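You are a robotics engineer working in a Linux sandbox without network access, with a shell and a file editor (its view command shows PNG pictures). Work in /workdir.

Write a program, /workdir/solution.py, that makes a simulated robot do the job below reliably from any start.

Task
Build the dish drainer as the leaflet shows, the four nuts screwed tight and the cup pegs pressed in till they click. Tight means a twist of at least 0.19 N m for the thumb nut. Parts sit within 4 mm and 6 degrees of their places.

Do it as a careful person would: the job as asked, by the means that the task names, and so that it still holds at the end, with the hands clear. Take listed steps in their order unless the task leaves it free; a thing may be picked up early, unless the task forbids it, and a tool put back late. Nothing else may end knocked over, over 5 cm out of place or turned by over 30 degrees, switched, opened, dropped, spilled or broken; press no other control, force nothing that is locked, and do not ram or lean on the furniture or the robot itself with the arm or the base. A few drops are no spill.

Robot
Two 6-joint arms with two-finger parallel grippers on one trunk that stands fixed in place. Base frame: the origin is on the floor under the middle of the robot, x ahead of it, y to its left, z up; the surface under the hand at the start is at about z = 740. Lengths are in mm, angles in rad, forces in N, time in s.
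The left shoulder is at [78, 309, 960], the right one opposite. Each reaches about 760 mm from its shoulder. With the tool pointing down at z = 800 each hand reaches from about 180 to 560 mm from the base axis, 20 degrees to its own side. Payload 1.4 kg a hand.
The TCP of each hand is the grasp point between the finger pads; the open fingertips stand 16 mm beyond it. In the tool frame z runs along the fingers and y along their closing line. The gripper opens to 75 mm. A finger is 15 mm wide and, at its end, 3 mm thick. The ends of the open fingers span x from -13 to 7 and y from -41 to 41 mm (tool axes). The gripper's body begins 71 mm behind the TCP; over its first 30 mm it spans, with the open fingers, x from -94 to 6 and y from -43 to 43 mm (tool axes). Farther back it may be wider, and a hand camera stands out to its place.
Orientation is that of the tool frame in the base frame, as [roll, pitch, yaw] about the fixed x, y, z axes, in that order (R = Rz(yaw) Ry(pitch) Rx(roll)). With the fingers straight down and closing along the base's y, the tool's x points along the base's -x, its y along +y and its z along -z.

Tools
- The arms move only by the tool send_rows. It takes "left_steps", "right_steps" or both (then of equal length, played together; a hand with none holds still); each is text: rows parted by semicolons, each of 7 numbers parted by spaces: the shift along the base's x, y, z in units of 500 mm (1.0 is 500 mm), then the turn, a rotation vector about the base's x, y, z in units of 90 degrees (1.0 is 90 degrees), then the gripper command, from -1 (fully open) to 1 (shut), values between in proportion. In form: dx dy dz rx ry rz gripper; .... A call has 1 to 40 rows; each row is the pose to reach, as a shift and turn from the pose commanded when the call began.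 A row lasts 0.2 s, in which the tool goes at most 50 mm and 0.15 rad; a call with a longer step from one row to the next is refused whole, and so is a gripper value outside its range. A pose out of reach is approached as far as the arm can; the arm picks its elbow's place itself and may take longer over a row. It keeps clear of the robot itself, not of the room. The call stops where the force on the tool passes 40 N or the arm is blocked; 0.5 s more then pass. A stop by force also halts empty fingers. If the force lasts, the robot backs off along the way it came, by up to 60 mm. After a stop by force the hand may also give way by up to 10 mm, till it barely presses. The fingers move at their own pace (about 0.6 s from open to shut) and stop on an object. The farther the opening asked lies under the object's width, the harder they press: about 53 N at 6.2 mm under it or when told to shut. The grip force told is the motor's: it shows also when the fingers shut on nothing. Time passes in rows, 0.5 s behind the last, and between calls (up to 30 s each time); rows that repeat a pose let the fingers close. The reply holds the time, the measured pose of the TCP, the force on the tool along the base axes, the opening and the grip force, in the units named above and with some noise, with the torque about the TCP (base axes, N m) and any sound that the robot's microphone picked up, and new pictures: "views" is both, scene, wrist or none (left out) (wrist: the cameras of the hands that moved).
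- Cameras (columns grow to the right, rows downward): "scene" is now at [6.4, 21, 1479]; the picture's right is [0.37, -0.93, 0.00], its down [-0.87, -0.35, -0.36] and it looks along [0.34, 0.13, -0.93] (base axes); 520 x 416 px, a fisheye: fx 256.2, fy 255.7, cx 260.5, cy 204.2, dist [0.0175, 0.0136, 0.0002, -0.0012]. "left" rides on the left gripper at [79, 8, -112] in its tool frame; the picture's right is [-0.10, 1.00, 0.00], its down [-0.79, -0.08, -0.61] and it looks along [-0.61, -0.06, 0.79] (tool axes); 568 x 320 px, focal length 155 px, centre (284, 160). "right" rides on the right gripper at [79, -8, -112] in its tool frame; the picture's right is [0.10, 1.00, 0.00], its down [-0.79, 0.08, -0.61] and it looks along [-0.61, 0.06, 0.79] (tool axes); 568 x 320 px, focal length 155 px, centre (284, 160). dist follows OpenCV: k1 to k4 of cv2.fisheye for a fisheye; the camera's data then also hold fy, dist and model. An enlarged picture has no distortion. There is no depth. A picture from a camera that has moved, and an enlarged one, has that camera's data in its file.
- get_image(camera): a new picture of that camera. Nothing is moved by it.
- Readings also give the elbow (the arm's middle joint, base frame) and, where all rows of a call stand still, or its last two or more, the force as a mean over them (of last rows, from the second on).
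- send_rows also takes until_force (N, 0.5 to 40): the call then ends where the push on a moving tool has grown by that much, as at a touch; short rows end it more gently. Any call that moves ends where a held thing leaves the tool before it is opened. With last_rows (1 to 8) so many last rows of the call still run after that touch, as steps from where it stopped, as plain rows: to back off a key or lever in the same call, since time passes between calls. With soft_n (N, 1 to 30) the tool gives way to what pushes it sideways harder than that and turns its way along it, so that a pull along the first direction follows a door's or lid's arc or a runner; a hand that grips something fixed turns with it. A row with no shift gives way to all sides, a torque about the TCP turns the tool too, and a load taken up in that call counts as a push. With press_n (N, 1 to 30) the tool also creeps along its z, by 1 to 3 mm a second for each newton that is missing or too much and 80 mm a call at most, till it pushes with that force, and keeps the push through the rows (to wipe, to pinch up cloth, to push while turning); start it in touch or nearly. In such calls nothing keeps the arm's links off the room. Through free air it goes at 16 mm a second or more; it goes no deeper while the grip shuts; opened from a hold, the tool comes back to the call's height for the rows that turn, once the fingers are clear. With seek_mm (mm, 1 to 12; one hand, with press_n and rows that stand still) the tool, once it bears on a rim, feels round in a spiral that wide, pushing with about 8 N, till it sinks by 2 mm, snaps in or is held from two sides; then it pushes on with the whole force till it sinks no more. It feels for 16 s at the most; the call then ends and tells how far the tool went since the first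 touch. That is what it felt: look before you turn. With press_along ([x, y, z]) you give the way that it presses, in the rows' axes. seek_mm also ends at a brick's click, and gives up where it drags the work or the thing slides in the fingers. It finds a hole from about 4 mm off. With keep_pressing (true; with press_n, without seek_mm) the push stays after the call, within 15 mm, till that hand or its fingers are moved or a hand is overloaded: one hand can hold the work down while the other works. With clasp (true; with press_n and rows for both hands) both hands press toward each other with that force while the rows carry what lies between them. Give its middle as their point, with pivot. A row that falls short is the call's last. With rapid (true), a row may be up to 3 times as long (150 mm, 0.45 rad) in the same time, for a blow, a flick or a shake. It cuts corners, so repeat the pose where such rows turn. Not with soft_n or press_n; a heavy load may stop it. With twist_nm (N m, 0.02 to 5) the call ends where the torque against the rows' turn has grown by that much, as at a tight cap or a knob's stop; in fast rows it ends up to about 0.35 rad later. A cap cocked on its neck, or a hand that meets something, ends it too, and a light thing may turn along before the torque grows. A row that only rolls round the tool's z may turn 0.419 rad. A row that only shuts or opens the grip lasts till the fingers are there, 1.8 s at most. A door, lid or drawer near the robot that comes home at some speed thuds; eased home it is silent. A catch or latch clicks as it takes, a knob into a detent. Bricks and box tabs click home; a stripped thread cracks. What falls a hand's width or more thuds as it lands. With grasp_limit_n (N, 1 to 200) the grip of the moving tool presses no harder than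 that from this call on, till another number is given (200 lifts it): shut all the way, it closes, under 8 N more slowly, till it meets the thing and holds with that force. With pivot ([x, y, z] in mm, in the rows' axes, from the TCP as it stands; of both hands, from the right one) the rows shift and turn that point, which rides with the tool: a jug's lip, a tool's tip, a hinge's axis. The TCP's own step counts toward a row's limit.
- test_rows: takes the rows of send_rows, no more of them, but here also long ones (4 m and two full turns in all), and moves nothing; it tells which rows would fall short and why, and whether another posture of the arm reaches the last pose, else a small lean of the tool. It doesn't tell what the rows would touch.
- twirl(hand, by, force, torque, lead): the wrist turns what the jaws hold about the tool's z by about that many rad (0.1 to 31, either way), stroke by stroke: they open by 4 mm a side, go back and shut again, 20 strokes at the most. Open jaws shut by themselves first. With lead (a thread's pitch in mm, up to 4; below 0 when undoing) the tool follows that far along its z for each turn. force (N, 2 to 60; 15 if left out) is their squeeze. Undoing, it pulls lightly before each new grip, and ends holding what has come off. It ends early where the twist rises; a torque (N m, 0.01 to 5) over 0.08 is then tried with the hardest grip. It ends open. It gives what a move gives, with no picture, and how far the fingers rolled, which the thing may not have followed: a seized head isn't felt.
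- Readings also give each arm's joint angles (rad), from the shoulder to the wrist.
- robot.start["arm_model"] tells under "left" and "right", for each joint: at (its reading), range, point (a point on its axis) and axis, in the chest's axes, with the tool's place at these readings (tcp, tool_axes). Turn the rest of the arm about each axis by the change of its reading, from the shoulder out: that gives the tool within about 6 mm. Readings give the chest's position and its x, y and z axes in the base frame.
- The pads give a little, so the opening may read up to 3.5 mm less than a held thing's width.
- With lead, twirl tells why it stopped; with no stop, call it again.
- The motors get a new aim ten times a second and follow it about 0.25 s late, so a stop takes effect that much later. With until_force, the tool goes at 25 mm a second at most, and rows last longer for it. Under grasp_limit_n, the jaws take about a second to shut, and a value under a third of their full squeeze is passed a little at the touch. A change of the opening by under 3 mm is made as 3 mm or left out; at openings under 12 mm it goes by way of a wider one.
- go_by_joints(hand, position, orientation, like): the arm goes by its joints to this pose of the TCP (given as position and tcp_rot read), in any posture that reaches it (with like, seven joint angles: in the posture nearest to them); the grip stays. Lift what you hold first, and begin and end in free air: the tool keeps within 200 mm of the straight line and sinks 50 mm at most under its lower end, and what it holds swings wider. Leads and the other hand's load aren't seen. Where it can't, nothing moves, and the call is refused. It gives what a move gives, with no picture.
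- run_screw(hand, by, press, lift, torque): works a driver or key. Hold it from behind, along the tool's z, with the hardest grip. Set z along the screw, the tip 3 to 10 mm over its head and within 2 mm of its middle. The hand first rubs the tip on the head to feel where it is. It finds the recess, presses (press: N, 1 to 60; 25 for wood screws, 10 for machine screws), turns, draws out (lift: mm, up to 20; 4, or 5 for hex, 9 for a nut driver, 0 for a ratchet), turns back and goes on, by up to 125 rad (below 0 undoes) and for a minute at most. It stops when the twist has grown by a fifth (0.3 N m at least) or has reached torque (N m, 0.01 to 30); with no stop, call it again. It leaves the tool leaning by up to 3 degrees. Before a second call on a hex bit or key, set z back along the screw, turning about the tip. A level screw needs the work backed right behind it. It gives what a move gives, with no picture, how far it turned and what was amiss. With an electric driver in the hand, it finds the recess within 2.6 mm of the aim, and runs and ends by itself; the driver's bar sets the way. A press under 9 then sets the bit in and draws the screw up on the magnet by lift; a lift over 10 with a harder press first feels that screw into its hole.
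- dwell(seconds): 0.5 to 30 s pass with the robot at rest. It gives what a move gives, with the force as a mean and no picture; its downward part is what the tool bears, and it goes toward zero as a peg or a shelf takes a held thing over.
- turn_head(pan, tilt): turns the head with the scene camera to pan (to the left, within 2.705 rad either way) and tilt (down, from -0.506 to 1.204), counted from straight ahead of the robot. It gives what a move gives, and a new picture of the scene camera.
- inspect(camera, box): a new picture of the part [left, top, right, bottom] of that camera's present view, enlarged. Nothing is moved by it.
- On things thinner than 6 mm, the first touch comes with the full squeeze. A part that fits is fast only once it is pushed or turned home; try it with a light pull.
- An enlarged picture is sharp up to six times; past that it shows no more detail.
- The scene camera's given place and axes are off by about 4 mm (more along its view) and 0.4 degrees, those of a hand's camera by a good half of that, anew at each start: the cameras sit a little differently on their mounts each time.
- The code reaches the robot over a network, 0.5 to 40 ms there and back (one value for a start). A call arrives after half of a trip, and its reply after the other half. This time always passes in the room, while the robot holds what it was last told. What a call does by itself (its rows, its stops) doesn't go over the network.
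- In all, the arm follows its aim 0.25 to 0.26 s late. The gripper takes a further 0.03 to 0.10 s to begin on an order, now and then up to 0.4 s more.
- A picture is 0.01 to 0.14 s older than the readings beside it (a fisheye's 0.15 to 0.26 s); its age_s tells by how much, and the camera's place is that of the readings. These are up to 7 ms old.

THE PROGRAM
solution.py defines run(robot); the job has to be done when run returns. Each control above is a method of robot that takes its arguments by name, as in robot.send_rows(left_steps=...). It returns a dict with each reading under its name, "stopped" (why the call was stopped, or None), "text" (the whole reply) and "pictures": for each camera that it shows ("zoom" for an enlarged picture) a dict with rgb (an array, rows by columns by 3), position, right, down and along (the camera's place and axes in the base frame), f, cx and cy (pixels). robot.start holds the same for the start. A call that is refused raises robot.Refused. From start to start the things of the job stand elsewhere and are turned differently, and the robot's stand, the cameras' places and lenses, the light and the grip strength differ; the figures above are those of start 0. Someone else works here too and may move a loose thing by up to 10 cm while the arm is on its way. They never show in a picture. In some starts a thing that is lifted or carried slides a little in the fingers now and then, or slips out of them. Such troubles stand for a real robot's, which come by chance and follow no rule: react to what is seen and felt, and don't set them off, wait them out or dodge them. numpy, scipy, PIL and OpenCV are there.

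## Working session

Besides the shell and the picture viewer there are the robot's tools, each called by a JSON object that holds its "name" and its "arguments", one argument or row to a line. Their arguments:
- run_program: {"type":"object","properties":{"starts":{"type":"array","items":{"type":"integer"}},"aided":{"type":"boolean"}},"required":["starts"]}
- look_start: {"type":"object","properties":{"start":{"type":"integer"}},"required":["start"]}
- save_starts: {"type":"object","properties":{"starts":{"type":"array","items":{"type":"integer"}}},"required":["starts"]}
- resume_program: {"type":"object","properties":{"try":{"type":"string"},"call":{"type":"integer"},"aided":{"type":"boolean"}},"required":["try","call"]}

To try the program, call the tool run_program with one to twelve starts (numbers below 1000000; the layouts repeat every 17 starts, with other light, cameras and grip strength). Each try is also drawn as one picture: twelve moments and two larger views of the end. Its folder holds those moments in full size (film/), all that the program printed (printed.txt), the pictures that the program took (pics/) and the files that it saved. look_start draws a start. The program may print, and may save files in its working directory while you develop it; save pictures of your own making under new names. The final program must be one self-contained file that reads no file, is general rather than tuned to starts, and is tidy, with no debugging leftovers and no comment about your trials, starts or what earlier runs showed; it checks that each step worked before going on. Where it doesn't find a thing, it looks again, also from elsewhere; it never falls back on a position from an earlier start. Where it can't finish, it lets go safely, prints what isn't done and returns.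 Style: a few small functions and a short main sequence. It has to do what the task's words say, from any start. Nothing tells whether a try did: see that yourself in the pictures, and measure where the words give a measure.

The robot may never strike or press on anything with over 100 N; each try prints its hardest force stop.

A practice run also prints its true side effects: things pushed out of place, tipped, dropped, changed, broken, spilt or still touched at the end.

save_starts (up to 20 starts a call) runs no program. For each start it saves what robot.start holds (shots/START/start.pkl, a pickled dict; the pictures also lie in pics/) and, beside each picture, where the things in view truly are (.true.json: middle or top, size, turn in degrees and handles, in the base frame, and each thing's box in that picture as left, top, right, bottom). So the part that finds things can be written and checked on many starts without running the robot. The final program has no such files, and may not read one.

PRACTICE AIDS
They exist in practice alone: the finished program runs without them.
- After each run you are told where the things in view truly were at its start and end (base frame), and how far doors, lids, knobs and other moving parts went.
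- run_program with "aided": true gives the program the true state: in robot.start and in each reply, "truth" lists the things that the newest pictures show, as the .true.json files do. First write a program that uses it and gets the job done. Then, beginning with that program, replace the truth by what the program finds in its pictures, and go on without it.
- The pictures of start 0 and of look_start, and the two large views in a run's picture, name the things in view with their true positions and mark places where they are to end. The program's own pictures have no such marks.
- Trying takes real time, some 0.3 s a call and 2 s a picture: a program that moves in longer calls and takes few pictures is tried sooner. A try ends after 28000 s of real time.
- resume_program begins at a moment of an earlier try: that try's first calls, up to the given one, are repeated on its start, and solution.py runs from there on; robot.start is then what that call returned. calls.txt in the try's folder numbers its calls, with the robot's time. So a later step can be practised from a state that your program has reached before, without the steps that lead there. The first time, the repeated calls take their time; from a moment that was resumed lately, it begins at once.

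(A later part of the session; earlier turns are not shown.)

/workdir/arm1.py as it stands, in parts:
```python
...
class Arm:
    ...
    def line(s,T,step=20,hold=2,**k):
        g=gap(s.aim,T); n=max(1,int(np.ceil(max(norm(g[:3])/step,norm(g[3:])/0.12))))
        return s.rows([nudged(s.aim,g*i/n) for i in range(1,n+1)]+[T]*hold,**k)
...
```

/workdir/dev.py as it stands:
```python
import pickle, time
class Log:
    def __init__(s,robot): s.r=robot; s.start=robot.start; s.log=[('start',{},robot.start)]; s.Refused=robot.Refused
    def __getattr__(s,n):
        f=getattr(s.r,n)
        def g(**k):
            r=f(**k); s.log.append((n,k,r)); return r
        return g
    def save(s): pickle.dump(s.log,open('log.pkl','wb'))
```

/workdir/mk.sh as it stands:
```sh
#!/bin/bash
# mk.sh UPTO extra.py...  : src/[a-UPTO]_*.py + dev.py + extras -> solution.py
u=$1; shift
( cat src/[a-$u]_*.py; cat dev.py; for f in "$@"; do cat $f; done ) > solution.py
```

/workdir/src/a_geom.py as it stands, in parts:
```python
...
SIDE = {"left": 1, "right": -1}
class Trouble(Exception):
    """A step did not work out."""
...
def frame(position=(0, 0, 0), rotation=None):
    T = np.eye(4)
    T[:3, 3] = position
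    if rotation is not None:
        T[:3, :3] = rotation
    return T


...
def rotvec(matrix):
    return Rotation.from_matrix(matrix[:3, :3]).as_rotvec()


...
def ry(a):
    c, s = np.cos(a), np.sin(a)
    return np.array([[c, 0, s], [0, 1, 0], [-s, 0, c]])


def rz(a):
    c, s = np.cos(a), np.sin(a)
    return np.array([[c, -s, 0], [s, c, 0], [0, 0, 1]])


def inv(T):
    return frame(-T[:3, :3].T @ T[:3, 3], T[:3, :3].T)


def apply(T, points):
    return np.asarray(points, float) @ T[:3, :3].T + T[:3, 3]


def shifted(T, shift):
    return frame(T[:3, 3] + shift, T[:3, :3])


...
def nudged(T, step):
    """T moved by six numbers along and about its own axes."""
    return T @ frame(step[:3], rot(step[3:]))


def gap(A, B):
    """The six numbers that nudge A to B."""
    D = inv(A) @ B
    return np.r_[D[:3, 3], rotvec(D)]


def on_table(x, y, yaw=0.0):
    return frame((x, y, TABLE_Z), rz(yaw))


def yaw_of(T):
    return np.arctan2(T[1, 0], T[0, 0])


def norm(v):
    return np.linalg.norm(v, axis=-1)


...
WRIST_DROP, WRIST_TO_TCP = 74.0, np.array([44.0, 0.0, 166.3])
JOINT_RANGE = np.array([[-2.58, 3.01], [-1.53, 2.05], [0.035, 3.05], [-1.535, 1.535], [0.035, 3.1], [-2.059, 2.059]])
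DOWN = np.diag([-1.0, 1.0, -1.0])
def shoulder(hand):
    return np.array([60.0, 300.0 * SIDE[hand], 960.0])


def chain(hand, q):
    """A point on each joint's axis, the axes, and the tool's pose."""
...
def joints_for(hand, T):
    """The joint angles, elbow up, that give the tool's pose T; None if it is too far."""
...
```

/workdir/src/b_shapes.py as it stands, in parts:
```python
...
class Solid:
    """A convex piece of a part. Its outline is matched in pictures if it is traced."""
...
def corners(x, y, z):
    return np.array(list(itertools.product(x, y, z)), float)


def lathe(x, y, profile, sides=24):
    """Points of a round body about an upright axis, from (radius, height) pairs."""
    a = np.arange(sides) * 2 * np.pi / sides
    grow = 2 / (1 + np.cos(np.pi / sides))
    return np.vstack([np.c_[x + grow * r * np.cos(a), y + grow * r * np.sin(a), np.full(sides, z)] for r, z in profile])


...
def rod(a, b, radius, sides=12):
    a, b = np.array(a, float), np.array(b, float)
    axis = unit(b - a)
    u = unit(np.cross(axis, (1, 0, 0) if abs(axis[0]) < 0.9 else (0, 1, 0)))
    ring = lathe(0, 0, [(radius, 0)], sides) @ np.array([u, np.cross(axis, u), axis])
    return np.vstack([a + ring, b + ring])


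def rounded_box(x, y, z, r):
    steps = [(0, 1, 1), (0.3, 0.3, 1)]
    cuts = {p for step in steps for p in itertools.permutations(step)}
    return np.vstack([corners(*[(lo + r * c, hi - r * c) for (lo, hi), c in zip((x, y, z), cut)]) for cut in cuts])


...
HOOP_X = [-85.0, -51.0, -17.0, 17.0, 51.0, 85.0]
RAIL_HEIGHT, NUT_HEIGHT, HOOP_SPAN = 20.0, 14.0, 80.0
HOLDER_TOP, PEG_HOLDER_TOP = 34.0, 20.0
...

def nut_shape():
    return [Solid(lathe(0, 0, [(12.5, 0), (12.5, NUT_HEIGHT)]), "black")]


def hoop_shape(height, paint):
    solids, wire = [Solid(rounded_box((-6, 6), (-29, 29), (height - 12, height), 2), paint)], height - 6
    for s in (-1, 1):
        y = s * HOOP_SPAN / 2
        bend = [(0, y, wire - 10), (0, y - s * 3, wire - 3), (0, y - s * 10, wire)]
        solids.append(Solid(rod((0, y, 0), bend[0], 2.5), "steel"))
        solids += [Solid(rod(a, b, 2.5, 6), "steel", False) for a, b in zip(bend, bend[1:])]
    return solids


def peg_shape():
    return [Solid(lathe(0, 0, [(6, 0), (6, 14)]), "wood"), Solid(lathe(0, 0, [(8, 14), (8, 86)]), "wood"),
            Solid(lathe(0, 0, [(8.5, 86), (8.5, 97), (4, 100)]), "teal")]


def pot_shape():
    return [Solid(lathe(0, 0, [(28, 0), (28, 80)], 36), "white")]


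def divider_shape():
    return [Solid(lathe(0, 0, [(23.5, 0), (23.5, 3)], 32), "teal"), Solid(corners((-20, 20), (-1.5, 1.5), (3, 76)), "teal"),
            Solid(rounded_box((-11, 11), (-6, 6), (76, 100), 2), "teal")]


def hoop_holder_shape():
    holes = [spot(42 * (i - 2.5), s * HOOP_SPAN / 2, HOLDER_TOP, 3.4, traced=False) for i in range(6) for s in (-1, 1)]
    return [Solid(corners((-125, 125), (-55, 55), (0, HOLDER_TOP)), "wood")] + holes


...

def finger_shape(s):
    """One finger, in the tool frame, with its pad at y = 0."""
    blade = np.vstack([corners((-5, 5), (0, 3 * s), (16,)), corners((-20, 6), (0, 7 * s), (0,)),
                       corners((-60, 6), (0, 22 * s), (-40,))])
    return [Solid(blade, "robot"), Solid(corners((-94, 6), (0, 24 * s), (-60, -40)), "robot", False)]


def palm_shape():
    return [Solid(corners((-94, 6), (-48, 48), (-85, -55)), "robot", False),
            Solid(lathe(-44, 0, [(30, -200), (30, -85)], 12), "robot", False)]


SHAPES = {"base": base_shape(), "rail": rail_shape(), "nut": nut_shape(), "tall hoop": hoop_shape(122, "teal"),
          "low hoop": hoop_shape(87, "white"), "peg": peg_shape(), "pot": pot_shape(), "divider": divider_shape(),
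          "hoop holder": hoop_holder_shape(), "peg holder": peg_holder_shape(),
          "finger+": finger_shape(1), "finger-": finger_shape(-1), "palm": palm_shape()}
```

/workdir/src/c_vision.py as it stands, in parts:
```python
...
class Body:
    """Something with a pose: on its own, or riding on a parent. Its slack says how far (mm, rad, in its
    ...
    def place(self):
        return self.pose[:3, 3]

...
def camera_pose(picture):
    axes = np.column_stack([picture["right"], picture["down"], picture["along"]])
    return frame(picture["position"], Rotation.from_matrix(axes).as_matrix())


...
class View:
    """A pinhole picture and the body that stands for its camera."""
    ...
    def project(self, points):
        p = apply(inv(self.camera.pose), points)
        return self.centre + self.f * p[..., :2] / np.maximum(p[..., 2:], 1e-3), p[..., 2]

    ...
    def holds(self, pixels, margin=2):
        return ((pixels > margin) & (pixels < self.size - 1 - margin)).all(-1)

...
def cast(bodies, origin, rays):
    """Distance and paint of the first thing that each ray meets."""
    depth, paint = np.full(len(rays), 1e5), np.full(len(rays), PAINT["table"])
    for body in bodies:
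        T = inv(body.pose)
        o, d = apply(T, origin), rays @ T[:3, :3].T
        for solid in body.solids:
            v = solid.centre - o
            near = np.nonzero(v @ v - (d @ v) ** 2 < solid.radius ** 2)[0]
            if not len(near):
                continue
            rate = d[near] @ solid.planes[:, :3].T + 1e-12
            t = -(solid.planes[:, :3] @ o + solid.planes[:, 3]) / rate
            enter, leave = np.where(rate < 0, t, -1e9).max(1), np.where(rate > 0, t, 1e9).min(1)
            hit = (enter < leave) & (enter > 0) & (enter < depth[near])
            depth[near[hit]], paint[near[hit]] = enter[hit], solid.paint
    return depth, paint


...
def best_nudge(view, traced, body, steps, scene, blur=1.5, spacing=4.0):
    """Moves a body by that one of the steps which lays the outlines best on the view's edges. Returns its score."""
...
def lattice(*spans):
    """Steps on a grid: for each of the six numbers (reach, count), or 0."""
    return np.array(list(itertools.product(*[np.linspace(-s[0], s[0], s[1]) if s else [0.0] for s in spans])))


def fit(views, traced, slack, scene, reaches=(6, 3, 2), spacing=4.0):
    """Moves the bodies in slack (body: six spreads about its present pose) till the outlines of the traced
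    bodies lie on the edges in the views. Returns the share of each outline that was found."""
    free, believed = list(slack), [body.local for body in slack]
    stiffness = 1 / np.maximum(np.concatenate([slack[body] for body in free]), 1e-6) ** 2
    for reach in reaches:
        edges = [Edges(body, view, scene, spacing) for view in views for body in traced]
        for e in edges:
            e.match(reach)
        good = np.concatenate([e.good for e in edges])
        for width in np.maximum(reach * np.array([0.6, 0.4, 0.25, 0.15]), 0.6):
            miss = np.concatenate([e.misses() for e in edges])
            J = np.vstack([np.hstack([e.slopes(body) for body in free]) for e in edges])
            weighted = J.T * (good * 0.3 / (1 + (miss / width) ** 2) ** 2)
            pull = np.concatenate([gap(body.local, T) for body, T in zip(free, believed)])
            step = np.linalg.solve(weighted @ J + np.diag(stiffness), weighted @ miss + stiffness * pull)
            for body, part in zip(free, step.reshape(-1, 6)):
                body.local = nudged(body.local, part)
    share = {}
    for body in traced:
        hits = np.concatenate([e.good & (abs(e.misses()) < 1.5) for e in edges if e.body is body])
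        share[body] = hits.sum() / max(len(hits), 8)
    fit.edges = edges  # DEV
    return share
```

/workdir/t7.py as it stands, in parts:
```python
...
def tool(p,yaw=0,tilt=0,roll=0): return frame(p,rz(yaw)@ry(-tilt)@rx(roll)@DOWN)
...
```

```bash
cd /workdir
python3 - <<'EOF'
s=open('src/b_shapes.py').read()
a=s.index('def nut_shape'); b=s.index('def hoop_holder_shape')
s=s[:a]+'''def nut_shape():
    return [Solid(lathe(0, 0, [(12.85, 0), (12.85, NUT_HEIGHT)]), "black")]


def hoop_shape(height, paint):
    solids, wire = [Solid(rounded_box((-6, 6), (-27.6, 27.6), (height - 13, height), 2), paint)], height - 6.5
    for s in (-1, 1):
        y = s * HOOP_SPAN / 2
        bend = [(0, y, wire - 10), (0, y - s * 3, wire - 3), (0, y - s * 10, wire), (0, y - s * 13, wire)]
        solids.append(Solid(rod((0, y, 0), bend[0], 2.5), "steel"))
        solids += [Solid(rod(a, b, 2.5, 6), "steel", False) for a, b in zip(bend, bend[1:])]
    return solids


def peg_shape():
    return [Solid(lathe(0, 0, [(6, 0), (6, 14)]), "wood"), Solid(lathe(0, 0, [(8, 14), (8, 85)]), "wood"),
            Solid(lathe(0, 0, [(8.3, 85), (8.3, 95.5), (4.6, 99.3)]), "teal")]


def pot_shape():
    return [Solid(lathe(0, 0, [(28, 0), (28, 80)], 36), "white")]


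def divider_shape():
    return [Solid(lathe(0, 0, [(23.4, 0), (23.4, 3.7)], 32), "teal"),
            Solid(corners((-20.6, 20.6), (-1.3, 1.3), (3, 73.5)), "teal"),
            Solid(rounded_box((-10.6, 10.6), (-5.7, 5.7), (73.5, 99), 2), "teal")]


'''+s[b:]
s=s.replace('RAIL_HEIGHT, NUT_HEIGHT, HOOP_SPAN = 20.0, 14.0, 80.0','RAIL_HEIGHT, NUT_HEIGHT, HOOP_SPAN = 20.0, 12.0, 80.0').replace('hoop_shape(122,','hoop_shape(121,').replace('hoop_shape(87,','hoop_shape(86,')
a=s.index('def finger_shape'); b=s.index('SHAPES =')
s=s[:a]+'''def finger_shape(s):
    """One finger, in the tool frame, with its pad at y = 0."""
    sections = [((-5, 4.5), 2.0, 16), ((-20, 5), 6.5, 0), ((-48, 6), 18, -25), ((-94, 6), 24, -42), ((-94, 6), 24, -58)]
    slices = [corners(x, (0, s * thick), (z,)) for x, thick, z in sections]
    return [Solid(np.vstack(pair), "robot", traced=not i) for i, pair in enumerate(zip(slices, slices[1:]))]


def palm_shape():
    """The gripper's body, the wrist behind it and the camera on its rod."""
    return [Solid(corners((-94, 6), (-48, 48), (-85, -55)), "robot", False),
            Solid(lathe(-44, 0, [(32, -200), (32, -85)], 12), "robot", False),
            Solid(corners((-44, 80), (-12, 12), (-128, -118)), "robot", False),
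            Solid(corners((0, 26), (-22, 22), (-13, 13)) @ ry(0.91) .T + (80, 0, -113), "robot", False)]


'''.replace(') .T',').T')+s[b:]
open('src/b_shapes.py','w').write(s)
EOF
cat > src/d_hand.py <<'EOF'
# ---------------------------------------------------------------- one arm with its gripper and camera

FULL_OPENING = 75.0
TOOL_TO_WRIST = frame(-WRIST_TO_TCP)
PLAY = np.array([1.0, 1.0, 1.0, 0.009, 0.009, 0.009])
UNKNOWN_ARM = np.array([7.0, 7.0, 7.0, 0.06, 0.06, 0.05])


def tool_pose(point, heading=0.0, tilt=0.0):
    """Fingers down at a point, the camera looking toward the heading, the tips leaning that way by the tilt."""
    return frame(point, rz(heading) @ ry(-tilt) @ DOWN)


def eased(count):
    u = np.arange(1, count + 1) / count
    return 0.3 * u + 0.7 * (u - np.sin(2 * np.pi * u) / (2 * np.pi))


class Hand:
    """Poses given to its methods are true ones; the joints' zero errors and play lie between them and the readings."""

    def __init__(self, robot, name):
        self.robot, self.name = robot, name
        self.zero, self.shift, self.play = np.zeros(6), np.zeros(3), np.eye(4)
        self.spread, self.sightings = UNKNOWN_ARM, []
        self.wrist = Body("wrist", np.eye(4))
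        self.tool = Body("palm", inv(TOOL_TO_WRIST), self.wrist)
        self.fingers = [Body(kind, np.eye(4), self.tool) for kind in ("finger+", "finger-")]
        self.bodies, self.held, self.grip = [self.tool] + self.fingers, None, -1.0
        self.note(robot.start)
        self.aim = self.read
        self.camera = Body("camera", inv(self.read) @ camera_pose(robot.start["pictures"][name]), self.tool)

    def note(self, reply):
        """Takes in the readings of a reply."""
        self.reply, key = reply, self.name + "_"
        self.read = frame(reply[key + "position"], Rotation.from_euler("xyz", reply[key + "tcp_rot"]).as_matrix())
        self.opening, self.force = reply[key + "opening"], np.array(reply[key + "contact_force"])
        self.joints = self.joints_near(self.read, np.delete(reply[key + "joint angles"], 2))
        self.wrist.local = self.true_pose(self.joints) @ self.play @ TOOL_TO_WRIST
        for finger, s in zip(self.fingers, (1, -1)):
            finger.local = frame((0, s * max(self.opening, 0) / 2, 0))
        return reply

    def joints_near(self, T, otherwise):
        q = joints_for(self.name, T)
        return q if q is not None and abs(q - otherwise).max() < 0.05 else otherwise

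    def true_pose(self, joints):
        return shifted(chain(self.name, joints + self.zero)[2], self.shift)

    def joints_to(self, T):
        q = joints_for(self.name, shifted(T, -self.shift))
        return None if q is None else q - self.zero

    def reading_at(self, T):
        """What the arm would read with the tool truly at T."""
        q = self.joints_to(T @ inv(self.play))
        if q is None:
            raise Trouble(f"the {self.name} hand cannot reach {T[:3, 3].round()}")
        return chain(self.name, q)[2]

    @property
    def pose(self):
        return self.tool.pose

    def send(self, aims, **options):
        for i in range(0, len(aims), 40):
            rows = [np.r_[(T[:3, 3] - self.aim[:3, 3]) / 500, rotvec(T @ self.aim.T) / (np.pi / 2), self.grip]
                    for T in [frame(A[:3, 3], A[:3, :3]) for A in aims[i:i + 40]]]
            text = ";".join(" ".join(f"{v:.6f}" for v in row) for row in rows)
            reply = self.note(self.robot.send_rows(**{self.name + "_steps": text}, **options))
            self.aim = aims[i:i + 40][-1]
            if reply["stopped"]:
                self.aim = self.read
                break
        return reply

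    def glide(self, at, pace, hold=1, **options):
        """Follows the aims at(u), u from 0 to 1, at no more than pace mm a row."""
        marks = [at(u) for u in np.linspace(0, 1, 9)]
        steps = np.array([gap(A, B) for A, B in zip(marks, marks[1:])])
        count = int(8 * 1.7 * max(norm(steps[:, :3]).max() / pace, norm(steps[:, 3:]).max() / min(0.12, pace / 200))) + 1
        return self.send([at(u) for u in eased(count)] + [marks[-1]] * hold, **options)

    def swing(self, route, pace=40):
        """Goes through a list of joint postures."""
        self.play = np.eye(4)
        for goal in route:
            start = self.joints_near(self.aim, self.joints)
            reply = self.glide(lambda u: chain(self.name, start + u * (goal - start))[2], pace, hold=0)
            if reply["stopped"]:
                raise Trouble(f"the {self.name} arm was stopped: {reply['stopped']}")

    def slide(self, aim, pace=20, **options):
        """Moves the aim in a straight line."""
        start, step = self.aim, gap(self.aim, aim)
        return self.glide(lambda u: nudged(start, u * step), pace, **options)

    def go(self, T, pace=20, **options):
        return self.slide(self.reading_at(T), pace, **options)

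    def settle(self, T, point=None, within=0.3, tries=4):
        """Goes to T and takes out what the joints' friction leaves, till a point that rides with the tool is in place."""
        goal = self.reading_at(T)
        point = np.zeros(3) if point is None else apply(inv(T), point)
        self.slide(goal if norm(goal[:3, 3] - self.read[:3, 3]) > 3 else self.aim @ inv(self.read) @ goal, 10)
        for _ in range(tries):
            miss = apply(goal, point) - apply(self.read, point)
            if norm(miss * (1, 1, 0.5)) < within:
                break
            self.send([shifted(self.aim, 0.8 * miss)])

    def set_opening(self, width, **options):
        self.grip = float(np.clip(1 - 2 * width / FULL_OPENING, -1, 1))
        return self.send([self.aim] * 2, **options)

    def view(self):
        reply = self.note(self.robot.get_image(camera=self.name))
        return View(reply["pictures"][self.name], self.camera)

    def keep_play(self):
        """Keeps what a picture has shown about the tool's pose for the next small moves."""
        self.play = inv(self.true_pose(self.joints)) @ self.pose

    def learn(self, information):
        """Refits the joints' zero errors with one more sighting: the tool's pose now, known to that information."""
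        noise = np.linalg.inv(information + 1e-6 * np.eye(6)) + np.diag(PLAY ** 2)
        self.sightings.append((self.joints, self.wrist.pose, np.linalg.inv(noise)))
        prior = np.diag(1 / np.array([0.02, 0.02, 0.02, 0.06, 0.04, 0.04, 4, 4, 1.5]) ** 2)
        for _ in range(3):
            H, g = prior.copy(), -prior @ np.r_[self.zero, self.shift]
            for q, seen, weight in self.sightings:
                points, axes, T = chain(self.name, q + self.zero)
                W = shifted(T, self.shift) @ TOOL_TO_WRIST
                R = W[:3, :3]
                J = np.block([[R.T @ np.cross(axes, points[5] - points).T, R.T], [R.T @ axes.T, np.zeros((3, 3))]])
                miss = gap(W, seen)
                weight = weight / (1 + miss @ weight @ miss / 30)
                H, g = H + J.T @ weight @ J, g + J.T @ weight @ miss
            step = np.linalg.solve(H, g)
            self.zero, self.shift = self.zero + step[:6], self.shift + step[6:]
        self.play = np.eye(4)
        self.note(self.reply)


def enlarge(robot, name, view, points, margin=6.0):
    """An enlarged view around some points; None if they lie outside the view."""
    pixels, depth = view.project(np.reshape(points, (-1, 3)))
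    pixels = pixels[(depth > 20) & view.holds(pixels, 0)]
    if not len(pixels):
        return None
    low, high = pixels.min(0) - margin, pixels.max(0) + margin
    half = view.size / 2 * np.clip(((high - low) / view.size).max(), 1 / 6, 1)
    middle = np.clip((low + high) / 2, half, view.size - half)
    box = [int(v) for v in np.r_[middle - half, middle + half]]
    return View(robot.inspect(camera=name, box=box)["pictures"]["zoom"], view.camera)


EOF
python3 - <<'EOF'
s=open('/workdir/src/d_hand.py').read()
s=s.replace('''rotvec(T @ self.aim.T) / (np.pi / 2), self.grip]
                    for T in [frame(A[:3, 3], A[:3, :3]) for A in aims[i:i + 40]]]''','''rotvec(T @ inv(self.aim)) / (np.pi / 2), self.grip]
                    for T in aims[i:i + 40]]''')
open('/workdir/src/d_hand.py','w').write(s)
s=open('/workdir/src/c_vision.py').read()
s=s.replace('''    fit.edges = edges  # DEV
    return share
''','''    fit.edges = edges  # DEV
    return share, (weighted @ J)[:6, :6]
''').replace("Returns the share of each outline that was found.","Returns the share of each outline that was found, and how firmly the\n    pictures fix the first free body.")
s=s.replace('''        for solid in body.solids:
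            v = solid.centre - o
            near = np.nonzero(v @ v - (d @ v) ** 2 < solid.radius ** 2)[0]''','''        for solid in body.solids:
            v = solid.centre - o
            near = np.nonzero(v @ v - (d @ v) ** 2 < solid.radius ** 2)[0]''')
open('/workdir/src/c_vision.py','w').write(s)
EOF
cat > dev2.py <<'EOF'
np.set_printoptions(precision=2,suppress=True,linewidth=170)
def truth_scene(things):
    S=[]
    for t in things:
        k={'drainer base':'base','drainer rail':'rail','cutlery pot':'pot','pot divider':'divider','thumb nut':'nut','cup peg':'peg'}.get(t['name'],t['name'])
        S.append(Body(k,frame((*t['centre'][:2],t['foot_top_z'][0]),rz(np.radians(t['yaw'])))))
    hs=[b for b in S if 'hoop' in b.kind]; pg=[b for b in S if b.kind=='peg'][0]
    c=np.mean([b.place for b in hs],0); S.append(Body('hoop holder',on_table(c[0],c[1],yaw_of(hs[0].pose))))
    a=yaw_of(pg.pose)+np.pi/2; u=np.array([np.cos(a),np.sin(a),0])
    S+=[Body('peg',shifted(pg.pose,55*i*u)) for i in (1,2)]+[Body('peg holder',on_table(*(pg.place+55*u)[:2],a))]
    return S
def okq(q,m=0.08): return q is not None and (q>JOINT_RANGE[:,0]+m).all() and (q<JOINT_RANGE[:,1]-m).all() and q[2]>0.6
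def park(h): h.swing([h.joints_to(tool_pose((200,520*SIDE[h.name],1020),0.9*SIDE[h.name]))])
def calib(robot,h,S,n=8):
    base=S[0]; rng=np.random.default_rng(0); k=0
    while k<n:
        az=np.arctan2(*(base.place-shoulder(h.name))[1::-1])
        T=tool_pose(base.place+[rng.uniform(-170,30),rng.uniform(-120,120),rng.uniform(180,230)],az+[0,1.5,-1.5,0.7,-.7,1.8,-1.8,0][k%8],rng.uniform(-.2,.4))
        q=h.joints_to(T)
        if not okq(q) or (apply(inv(T@h.camera.local),base.place)@[0,0,1]/norm(apply(inv(T@h.camera.local),base.place)))<0.88: continue
        k+=1
        h.swing([q]); h.set_opening([0,75,30][k%3])
        v=h.view(); T0=h.pose
        best_nudge(v,[base],h.wrist,lattice(0,0,0,(.12,17),(.12,17),(.09,5)),S+h.bodies,blur=2,spacing=6)
        fit([v],[base],{h.wrist:UNKNOWN_ARM},S+h.bodies,(6,4,3))
        vs=[enlarge(robot,h.name,v,apply(base.pose,corners(x,(-110,110),(0,40)))) for x in((-150,0),(0,150))]
        sh,info=fit([x for x in vs if x],[base],{h.wrist:UNKNOWN_ARM},S+h.bodies,(4,3,2))
        enlarge(robot,h.name,v,[apply(f.pose,(0,0,z)) for f in h.fingers for z in(16,-5)])
        print(h.name,'share %.2f'%sh[base],h.pose[:3,3]-T0[:3,3],rotvec(h.pose@inv(T0))*1e3)
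        h.learn(info*.1)
    print('zero',h.zero*1e3,h.shift)
EOF
cat > exp5.py <<'EOF'
def run(robot):
    robot=Log(robot)
    S=truth_scene(robot.start['truth'])
    H=[Hand(robot,n) for n in SIDE]
    for h in H: park(h)
    for h in H:
        calib(robot,h,S,6); park(h)
    robot.save()
EOF
./mk.sh d dev2.py exp5.py
```

```text
(no output)
```

{"name": "run_program", "arguments": {
  "starts": [9,26,43,60],
  "aided": true
}}

```text
start 9: the program crashed; ended at 15 s after 5 calls; force stops 0; side effects: none; picture: runs/008_start9/film.png
truly, at the start (base frame, mm): drainer base middle [364.0, 50.0, 761.0], turned -91.0 degrees; drainer rail middle [362.0, 249.0, 750.0], turned 5.0 degrees; drainer rail middle [362.0, 307.0, 750.0], turned 0.0 degrees; tall hoop middle [458.0, -193.0, 806.0], turned -2.0 degrees; tall hoop middle [416.0, -192.0, 806.0], turned -2.0 degrees; tall hoop middle [374.0, -191.0, 806.0], turned -2.0 degrees; low hoop middle [332.0, -189.0, 788.0], turned -2.0 degrees; low hoop middle [290.0, -188.0, 788.0], turned -2.0 degrees; low hoop middle [248.0, -187.0, 788.0], turned -2.0 degrees; cutlery pot middle [452.0, -372.0, 780.0], turned -141.0 degrees; pot divider middle [357.0, -316.0, 790.0], turned 48.0 degrees; thumb nut middle [260.0, 376.0, 747.0], turned -23.0 degrees; thumb nut middle [513.0, -74.0, 747.0], turned 123.0 degrees; thumb nut middle [181.0, -50.0, 747.0], turned 13.0 degrees; thumb nut middle [242.0, -363.0, 747.0], turned 21.0 degrees; cup peg middle [340.0, 385.0, 795.0], turned -77.0 degrees
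truly, at the end (base frame, mm): drainer base middle [364.0, 50.0, 761.0], turned -91.0 degrees; drainer rail middle [362.0, 249.0, 750.0], turned 5.0 degrees; drainer rail middle [362.0, 307.0, 750.0], turned 0.0 degrees; tall hoop middle [458.0, -193.0, 806.0], turned -2.0 degrees; tall hoop middle [416.0, -192.0, 806.0], turned -2.0 degrees; tall hoop middle [374.0, -191.0, 806.0], turned -2.0 degrees; low hoop middle [332.0, -189.0, 788.0], turned -2.0 degrees; low hoop middle [290.0, -188.0, 788.0], turned -2.0 degrees; low hoop middle [248.0, -187.0, 788.0], turned -2.0 degrees; cutlery pot middle [452.0, -372.0, 780.0], turned -141.0 degrees; pot divider middle [357.0, -316.0, 790.0], turned 48.0 degrees; thumb nut middle [260.0, 376.0, 747.0], turned -23.0 degrees; thumb nut middle [513.0, -74.0, 747.0], turned 123.0 degrees; thumb nut middle [181.0, -50.0, 747.0], turned 13.0 degrees; thumb nut middle [242.0, -363.0, 747.0], turned 21.0 degrees; cup peg middle [340.0, 385.0, 795.0], turned -77.0 degrees
Traceback (most recent call last):
  File "solution.py", line 721, in run
    calib(robot,h,S,6); park(h)
    ~~~~~^^^^^^^^^^^^^
  File "solution.py", line 706, in calib
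    v=h.view(); T0=h.pose
  File "solution.py", line 634, in view
    reply = self.note(self.robot.get_image(camera=self.name))
  File "solution.py", line 552, in note
    self.read = frame(reply[key + "position"], Rotation.from_euler("xyz", reply[key + "tcp_rot"]).as_matrix())
                      ~~~~~^^^^^^^^^^^^^^^^^^
KeyError: 'left_position'

start 26: the program crashed; ended at 14 s after 5 calls; force stops 0; side effects: none; picture: runs/008_start26/film.png
truly, at the start (base frame, mm): drainer base middle [364.0, 50.0, 761.0], turned -91.0 degrees; drainer rail middle [362.0, 249.0, 750.0], turned 5.0 degrees; drainer rail middle [362.0, 307.0, 750.0], turned 0.0 degrees; tall hoop middle [458.0, -193.0, 806.0], turned -2.0 degrees; tall hoop middle [416.0, -192.0, 806.0], turned -2.0 degrees; tall hoop middle [374.0, -191.0, 806.0], turned -2.0 degrees; low hoop middle [332.0, -189.0, 788.0], turned -2.0 degrees; low hoop middle [290.0, -188.0, 788.0], turned -2.0 degrees; low hoop middle [248.0, -187.0, 788.0], turned -2.0 degrees; cutlery pot middle [452.0, -372.0, 780.0], turned -141.0 degrees; pot divider middle [357.0, -316.0, 790.0], turned 48.0 degrees; thumb nut middle [260.0, 376.0, 747.0], turned -23.0 degrees; thumb nut middle [513.0, -74.0, 747.0], turned 123.0 degrees; thumb nut middle [181.0, -50.0, 747.0], turned 13.0 degrees; thumb nut middle [242.0, -363.0, 747.0], turned 21.0 degrees; cup peg middle [340.0, 385.0, 795.0], turned -77.0 degrees
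truly, at the end (base frame, mm): drainer base middle [364.0, 50.0, 761.0], turned -91.0 degrees; drainer rail middle [362.0, 249.0, 750.0], turned 5.0 degrees; drainer rail middle [362.0, 307.0, 750.0], turned 0.0 degrees; tall hoop middle [458.0, -193.0, 806.0], turned -2.0 degrees; tall hoop middle [416.0, -192.0, 806.0], turned -2.0 degrees; tall hoop middle [374.0, -191.0, 806.0], turned -2.0 degrees; low hoop middle [332.0, -189.0, 788.0], turned -2.0 degrees; low hoop middle [290.0, -188.0, 788.0], turned -2.0 degrees; low hoop middle [248.0, -187.0, 788.0], turned -2.0 degrees; cutlery pot middle [452.0, -372.0, 780.0], turned -141.0 degrees; pot divider middle [357.0, -316.0, 790.0], turned 48.0 degrees; thumb nut middle [260.0, 376.0, 747.0], turned -23.0 degrees; thumb nut middle [513.0, -74.0, 747.0], turned 123.0 degrees; thumb nut middle [181.0, -50.0, 747.0], turned 13.0 degrees; thumb nut middle [242.0, -363.0, 747.0], turned 21.0 degrees; cup peg middle [340.0, 385.0, 795.0], turned -77.0 degrees
Traceback (most recent call last):
  File "solution.py", line 721, in run
    calib(robot,h,S,6); park(h)
    ~~~~~^^^^^^^^^^^^^
  File "solution.py", line 706, in calib
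    v=h.view(); T0=h.pose
  File "solution.py", line 634, in view
    reply = self.note(self.robot.get_image(camera=self.name))
  File "solution.py", line 552, in note
    self.read = frame(reply[key + "position"], Rotation.from_euler("xyz", reply[key + "tcp_rot"]).as_matrix())
                      ~~~~~^^^^^^^^^^^^^^^^^^
KeyError: 'left_position'

start 43: the program crashed; ended at 15 s after 5 calls; force stops 0; side effects: none; picture: runs/008_start43/film.png
truly, at the start (base frame, mm): drainer base middle [364.0, 50.0, 761.0], turned -91.0 degrees; drainer rail middle [362.0, 249.0, 750.0], turned 5.0 degrees; drainer rail middle [362.0, 307.0, 750.0], turned 0.0 degrees; tall hoop middle [458.0, -193.0, 806.0], turned -2.0 degrees; tall hoop middle [416.0, -192.0, 806.0], turned -2.0 degrees; tall hoop middle [374.0, -191.0, 806.0], turned -2.0 degrees; low hoop middle [332.0, -189.0, 788.0], turned -2.0 degrees; low hoop middle [290.0, -188.0, 788.0], turned -2.0 degrees; low hoop middle [248.0, -187.0, 788.0], turned -2.0 degrees; cutlery pot middle [452.0, -372.0, 780.0], turned -141.0 degrees; pot divider middle [357.0, -316.0, 790.0], turned 48.0 degrees; thumb nut middle [260.0, 376.0, 747.0], turned -23.0 degrees; thumb nut middle [513.0, -74.0, 747.0], turned 123.0 degrees; thumb nut middle [181.0, -50.0, 747.0], turned 13.0 degrees; thumb nut middle [242.0, -363.0, 747.0], turned 21.0 degrees; cup peg middle [340.0, 385.0, 795.0], turned -77.0 degrees
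truly, at the end (base frame, mm): drainer base middle [364.0, 50.0, 761.0], turned -91.0 degrees; drainer rail middle [362.0, 249.0, 750.0], turned 5.0 degrees; drainer rail middle [362.0, 307.0, 750.0], turned 0.0 degrees; tall hoop middle [458.0, -193.0, 806.0], turned -2.0 degrees; tall hoop middle [416.0, -192.0, 806.0], turned -2.0 degrees; tall hoop middle [374.0, -191.0, 806.0], turned -2.0 degrees; low hoop middle [332.0, -189.0, 788.0], turned -2.0 degrees; low hoop middle [290.0, -188.0, 788.0], turned -2.0 degrees; low hoop middle [248.0, -187.0, 788.0], turned -2.0 degrees; cutlery pot middle [452.0, -372.0, 780.0], turned -141.0 degrees; pot divider middle [357.0, -316.0, 790.0], turned 48.0 degrees; thumb nut middle [260.0, 376.0, 747.0], turned -23.0 degrees; thumb nut middle [513.0, -74.0, 747.0], turned 123.0 degrees; thumb nut middle [181.0, -50.0, 747.0], turned 13.0 degrees; thumb nut middle [242.0, -363.0, 747.0], turned 21.0 degrees; cup peg middle [340.0, 385.0, 795.0], turned -77.0 degrees
Traceback (most recent call last):
  File "solution.py", line 721, in run
    calib(robot,h,S,6); park(h)
    ~~~~~^^^^^^^^^^^^^
  File "solution.py", line 706, in calib
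    v=h.view(); T0=h.pose
  File "solution.py", line 634, in view
    reply = self.note(self.robot.get_image(camera=self.name))
  File "solution.py", line 552, in note
    self.read = frame(reply[key + "position"], Rotation.from_euler("xyz", reply[key + "tcp_rot"]).as_matrix())
                      ~~~~~^^^^^^^^^^^^^^^^^^
KeyError: 'left_position'

start 60: the program crashed; ended at 16 s after 5 calls; force stops 0; side effects: none; picture: runs/008_start60/film.png
truly, at the start (base frame, mm): drainer base middle [364.0, 50.0, 761.0], turned -91.0 degrees; drainer rail middle [362.0, 249.0, 750.0], turned 5.0 degrees; drainer rail middle [362.0, 307.0, 750.0], turned 0.0 degrees; tall hoop middle [458.0, -193.0, 806.0], turned -2.0 degrees; tall hoop middle [416.0, -192.0, 806.0], turned -2.0 degrees; tall hoop middle [374.0, -191.0, 806.0], turned -2.0 degrees; low hoop middle [332.0, -190.0, 788.0], turned -2.0 degrees; low hoop middle [290.0, -188.0, 788.0], turned -2.0 degrees; low hoop middle [248.0, -187.0, 788.0], turned -2.0 degrees; cutlery pot middle [451.0, -373.0, 780.0], turned -141.0 degrees; pot divider middle [357.0, -317.0, 790.0], turned 48.0 degrees; thumb nut middle [260.0, 376.0, 747.0], turned -23.0 degrees; thumb nut middle [513.0, -74.0, 747.0], turned 123.0 degrees; thumb nut middle [181.0, -50.0, 747.0], turned 13.0 degrees; thumb nut middle [242.0, -363.0, 747.0], turned 21.0 degrees; cup peg middle [340.0, 385.0, 795.0], turned -77.0 degrees
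truly, at the end (base frame, mm): drainer base middle [364.0, 50.0, 761.0], turned -91.0 degrees; drainer rail middle [362.0, 249.0, 750.0], turned 5.0 degrees; drainer rail middle [362.0, 307.0, 750.0], turned 0.0 degrees; tall hoop middle [458.0, -193.0, 806.0], turned -2.0 degrees; tall hoop middle [416.0, -192.0, 806.0], turned -2.0 degrees; tall hoop middle [374.0, -191.0, 806.0], turned -2.0 degrees; low hoop middle [332.0, -190.0, 788.0], turned -2.0 degrees; low hoop middle [290.0, -188.0, 788.0], turned -2.0 degrees; low hoop middle [248.0, -187.0, 788.0], turned -2.0 degrees; cutlery pot middle [451.0, -373.0, 780.0], turned -141.0 degrees; pot divider middle [357.0, -317.0, 790.0], turned 48.0 degrees; thumb nut middle [260.0, 376.0, 747.0], turned -23.0 degrees; thumb nut middle [513.0, -74.0, 747.0], turned 123.0 degrees; thumb nut middle [181.0, -50.0, 747.0], turned 13.0 degrees; thumb nut middle [242.0, -363.0, 747.0], turned 21.0 degrees; cup peg middle [340.0, 385.0, 795.0], turned -77.0 degrees
Traceback (most recent call last):
  File "solution.py", line 721, in run
    calib(robot,h,S,6); park(h)
    ~~~~~^^^^^^^^^^^^^
  File "solution.py", line 706, in calib
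    v=h.view(); T0=h.pose
  File "solution.py", line 634, in view
    reply = self.note(self.robot.get_image(camera=self.name))
  File "solution.py", line 552, in note
    self.read = frame(reply[key + "position"], Rotation.from_euler("xyz", reply[key + "tcp_rot"]).as_matrix())
                      ~~~~~^^^^^^^^^^^^^^^^^^
KeyError: 'left_position'
```

```bash
cd /workdir && ls && wc -l src/*.py && cat src/a_geom.py
```

```text
arm0.py
arm1.py
ba.py
dev.py
dev2.py
exp1.py
exp2.py
exp3.py
exp4.py
exp5.py
kin.py
lib.py
meas.py
mk.sh
mont.py
pics
runs
shots
solution.py
src
start0
t1.py
t2.py
t3.py
t4.py
t5.py
t6.py
t7.py
v
  144 src/a_geom.py
  141 src/b_shapes.py
  230 src/c_vision.py
  159 src/d_hand.py
  674 total
import itertools

import cv2
import numpy as np
from scipy import ndimage
from scipy.spatial import ConvexHull
from scipy.spatial.transform import Rotation

TABLE_Z = 740.0
UP = np.array([0.0, 0.0, 1.0])
SIDE = {"left": 1, "right": -1}


class Trouble(Exception):
    """A step did not work out."""


# ---------------------------------------------------------------- poses

def frame(position=(0, 0, 0), rotation=None):
    T = np.eye(4)
    T[:3, 3] = position
    if rotation is not None:
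        T[:3, :3] = rotation
    return T


def rot(vector):
    return Rotation.from_rotvec(vector).as_matrix()


def rotvec(matrix):
    return Rotation.from_matrix(matrix[:3, :3]).as_rotvec()


def rx(a):
    c, s = np.cos(a), np.sin(a)
    return np.array([[1, 0, 0], [0, c, -s], [0, s, c]])


def ry(a):
    c, s = np.cos(a), np.sin(a)
    return np.array([[c, 0, s], [0, 1, 0], [-s, 0, c]])


def rz(a):
    c, s = np.cos(a), np.sin(a)
    return np.array([[c, -s, 0], [s, c, 0], [0, 0, 1]])


def inv(T):
    return frame(-T[:3, :3].T @ T[:3, 3], T[:3, :3].T)


def apply(T, points):
    return np.asarray(points, float) @ T[:3, :3].T + T[:3, 3]


def shifted(T, shift):
    return frame(T[:3, 3] + shift, T[:3, :3])


def turned(T, vector, about):
    R = rot(vector)
    return frame(about + R @ (T[:3, 3] - about), R @ T[:3, :3])


def nudged(T, step):
    """T moved by six numbers along and about its own axes."""
    return T @ frame(step[:3], rot(step[3:]))


def gap(A, B):
    """The six numbers that nudge A to B."""
    D = inv(A) @ B
    return np.r_[D[:3, 3], rotvec(D)]


def on_table(x, y, yaw=0.0):
    return frame((x, y, TABLE_Z), rz(yaw))


def yaw_of(T):
    return np.arctan2(T[1, 0], T[0, 0])


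def norm(v):
    return np.linalg.norm(v, axis=-1)


def unit(v):
    return v / np.maximum(norm(v), 1e-9)[..., None]


def wrap(a, period=2 * np.pi):
    return (a + period / 2) % period - period / 2


# ---------------------------------------------------------------- arm kinematics

UPPER_ARM, FOREARM, FOREARM_BEND = 264.0, np.hypot(245, 60), np.arctan2(60, 245)
WRIST_DROP, WRIST_TO_TCP = 74.0, np.array([44.0, 0.0, 166.3])
JOINT_RANGE = np.array([[-2.58, 3.01], [-1.53, 2.05], [0.035, 3.05], [-1.535, 1.535], [0.035, 3.1], [-2.059, 2.059]])
DOWN = np.diag([-1.0, 1.0, -1.0])


def shoulder(hand):
    return np.array([60.0, 300.0 * SIDE[hand], 960.0])


def chain(hand, q):
    """A point on each joint's axis, the axes, and the tool's pose."""
    s, quarter = SIDE[hand], np.pi / 2
    R1 = rz(-s * q[0])
    R2 = R1 @ ry(q[1])
    R3 = R2 @ ry(q[2] - quarter)
    R4 = R3 @ ry(q[3] - quarter)
    R5 = R4 @ rx(s * (q[4] - quarter))
    R6 = R5 @ rz(s * q[5]) @ DOWN
    points = np.cumsum([shoulder(hand), R1[:, 0] * 20, R2[:, 2] * UPPER_ARM, R3 @ (245, 0, 60),
                        -R4[:, 2] * WRIST_DROP, np.zeros(3)], axis=0)
    axes = np.array([-s * UP, R1[:, 1], R1[:, 1], R1[:, 1], s * R4[:, 0], s * R5[:, 2]])
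    return points, axes, frame(points[5] + R6 @ WRIST_TO_TCP, R6)


def joints_for(hand, T):
    """The joint angles, elbow up, that give the tool's pose T; None if it is too far."""
    s = SIDE[hand]
    wrist = T[:3, 3] - T[:3, :3] @ WRIST_TO_TCP - shoulder(hand)
    heading = np.arctan2(wrist[1], wrist[0])
    M = rz(-heading) @ T[:3, :3] @ DOWN
    pitch, roll = np.arctan2(M[0, 2], M[2, 2]), -np.arcsin(np.clip(M[1, 2], -1, 1))
    r = np.hypot(wrist[0], wrist[1]) - 20 + WRIST_DROP * np.sin(pitch)
    z = wrist[2] + WRIST_DROP * np.cos(pitch)
    c = (r * r + z * z - UPPER_ARM ** 2 - FOREARM ** 2) / (2 * UPPER_ARM * FOREARM)
    if abs(c) > 1:
        return None
    bend = np.arccos(c)
    lift = np.arctan2(r, z) - np.arctan2(FOREARM * np.sin(bend), UPPER_ARM + FOREARM * c)
    elbow = bend + FOREARM_BEND
    return np.array([-s * heading, lift, elbow, pitch - lift - elbow + np.pi, s * roll + np.pi / 2,
                     s * np.arctan2(M[1, 0], M[1, 1])])
```

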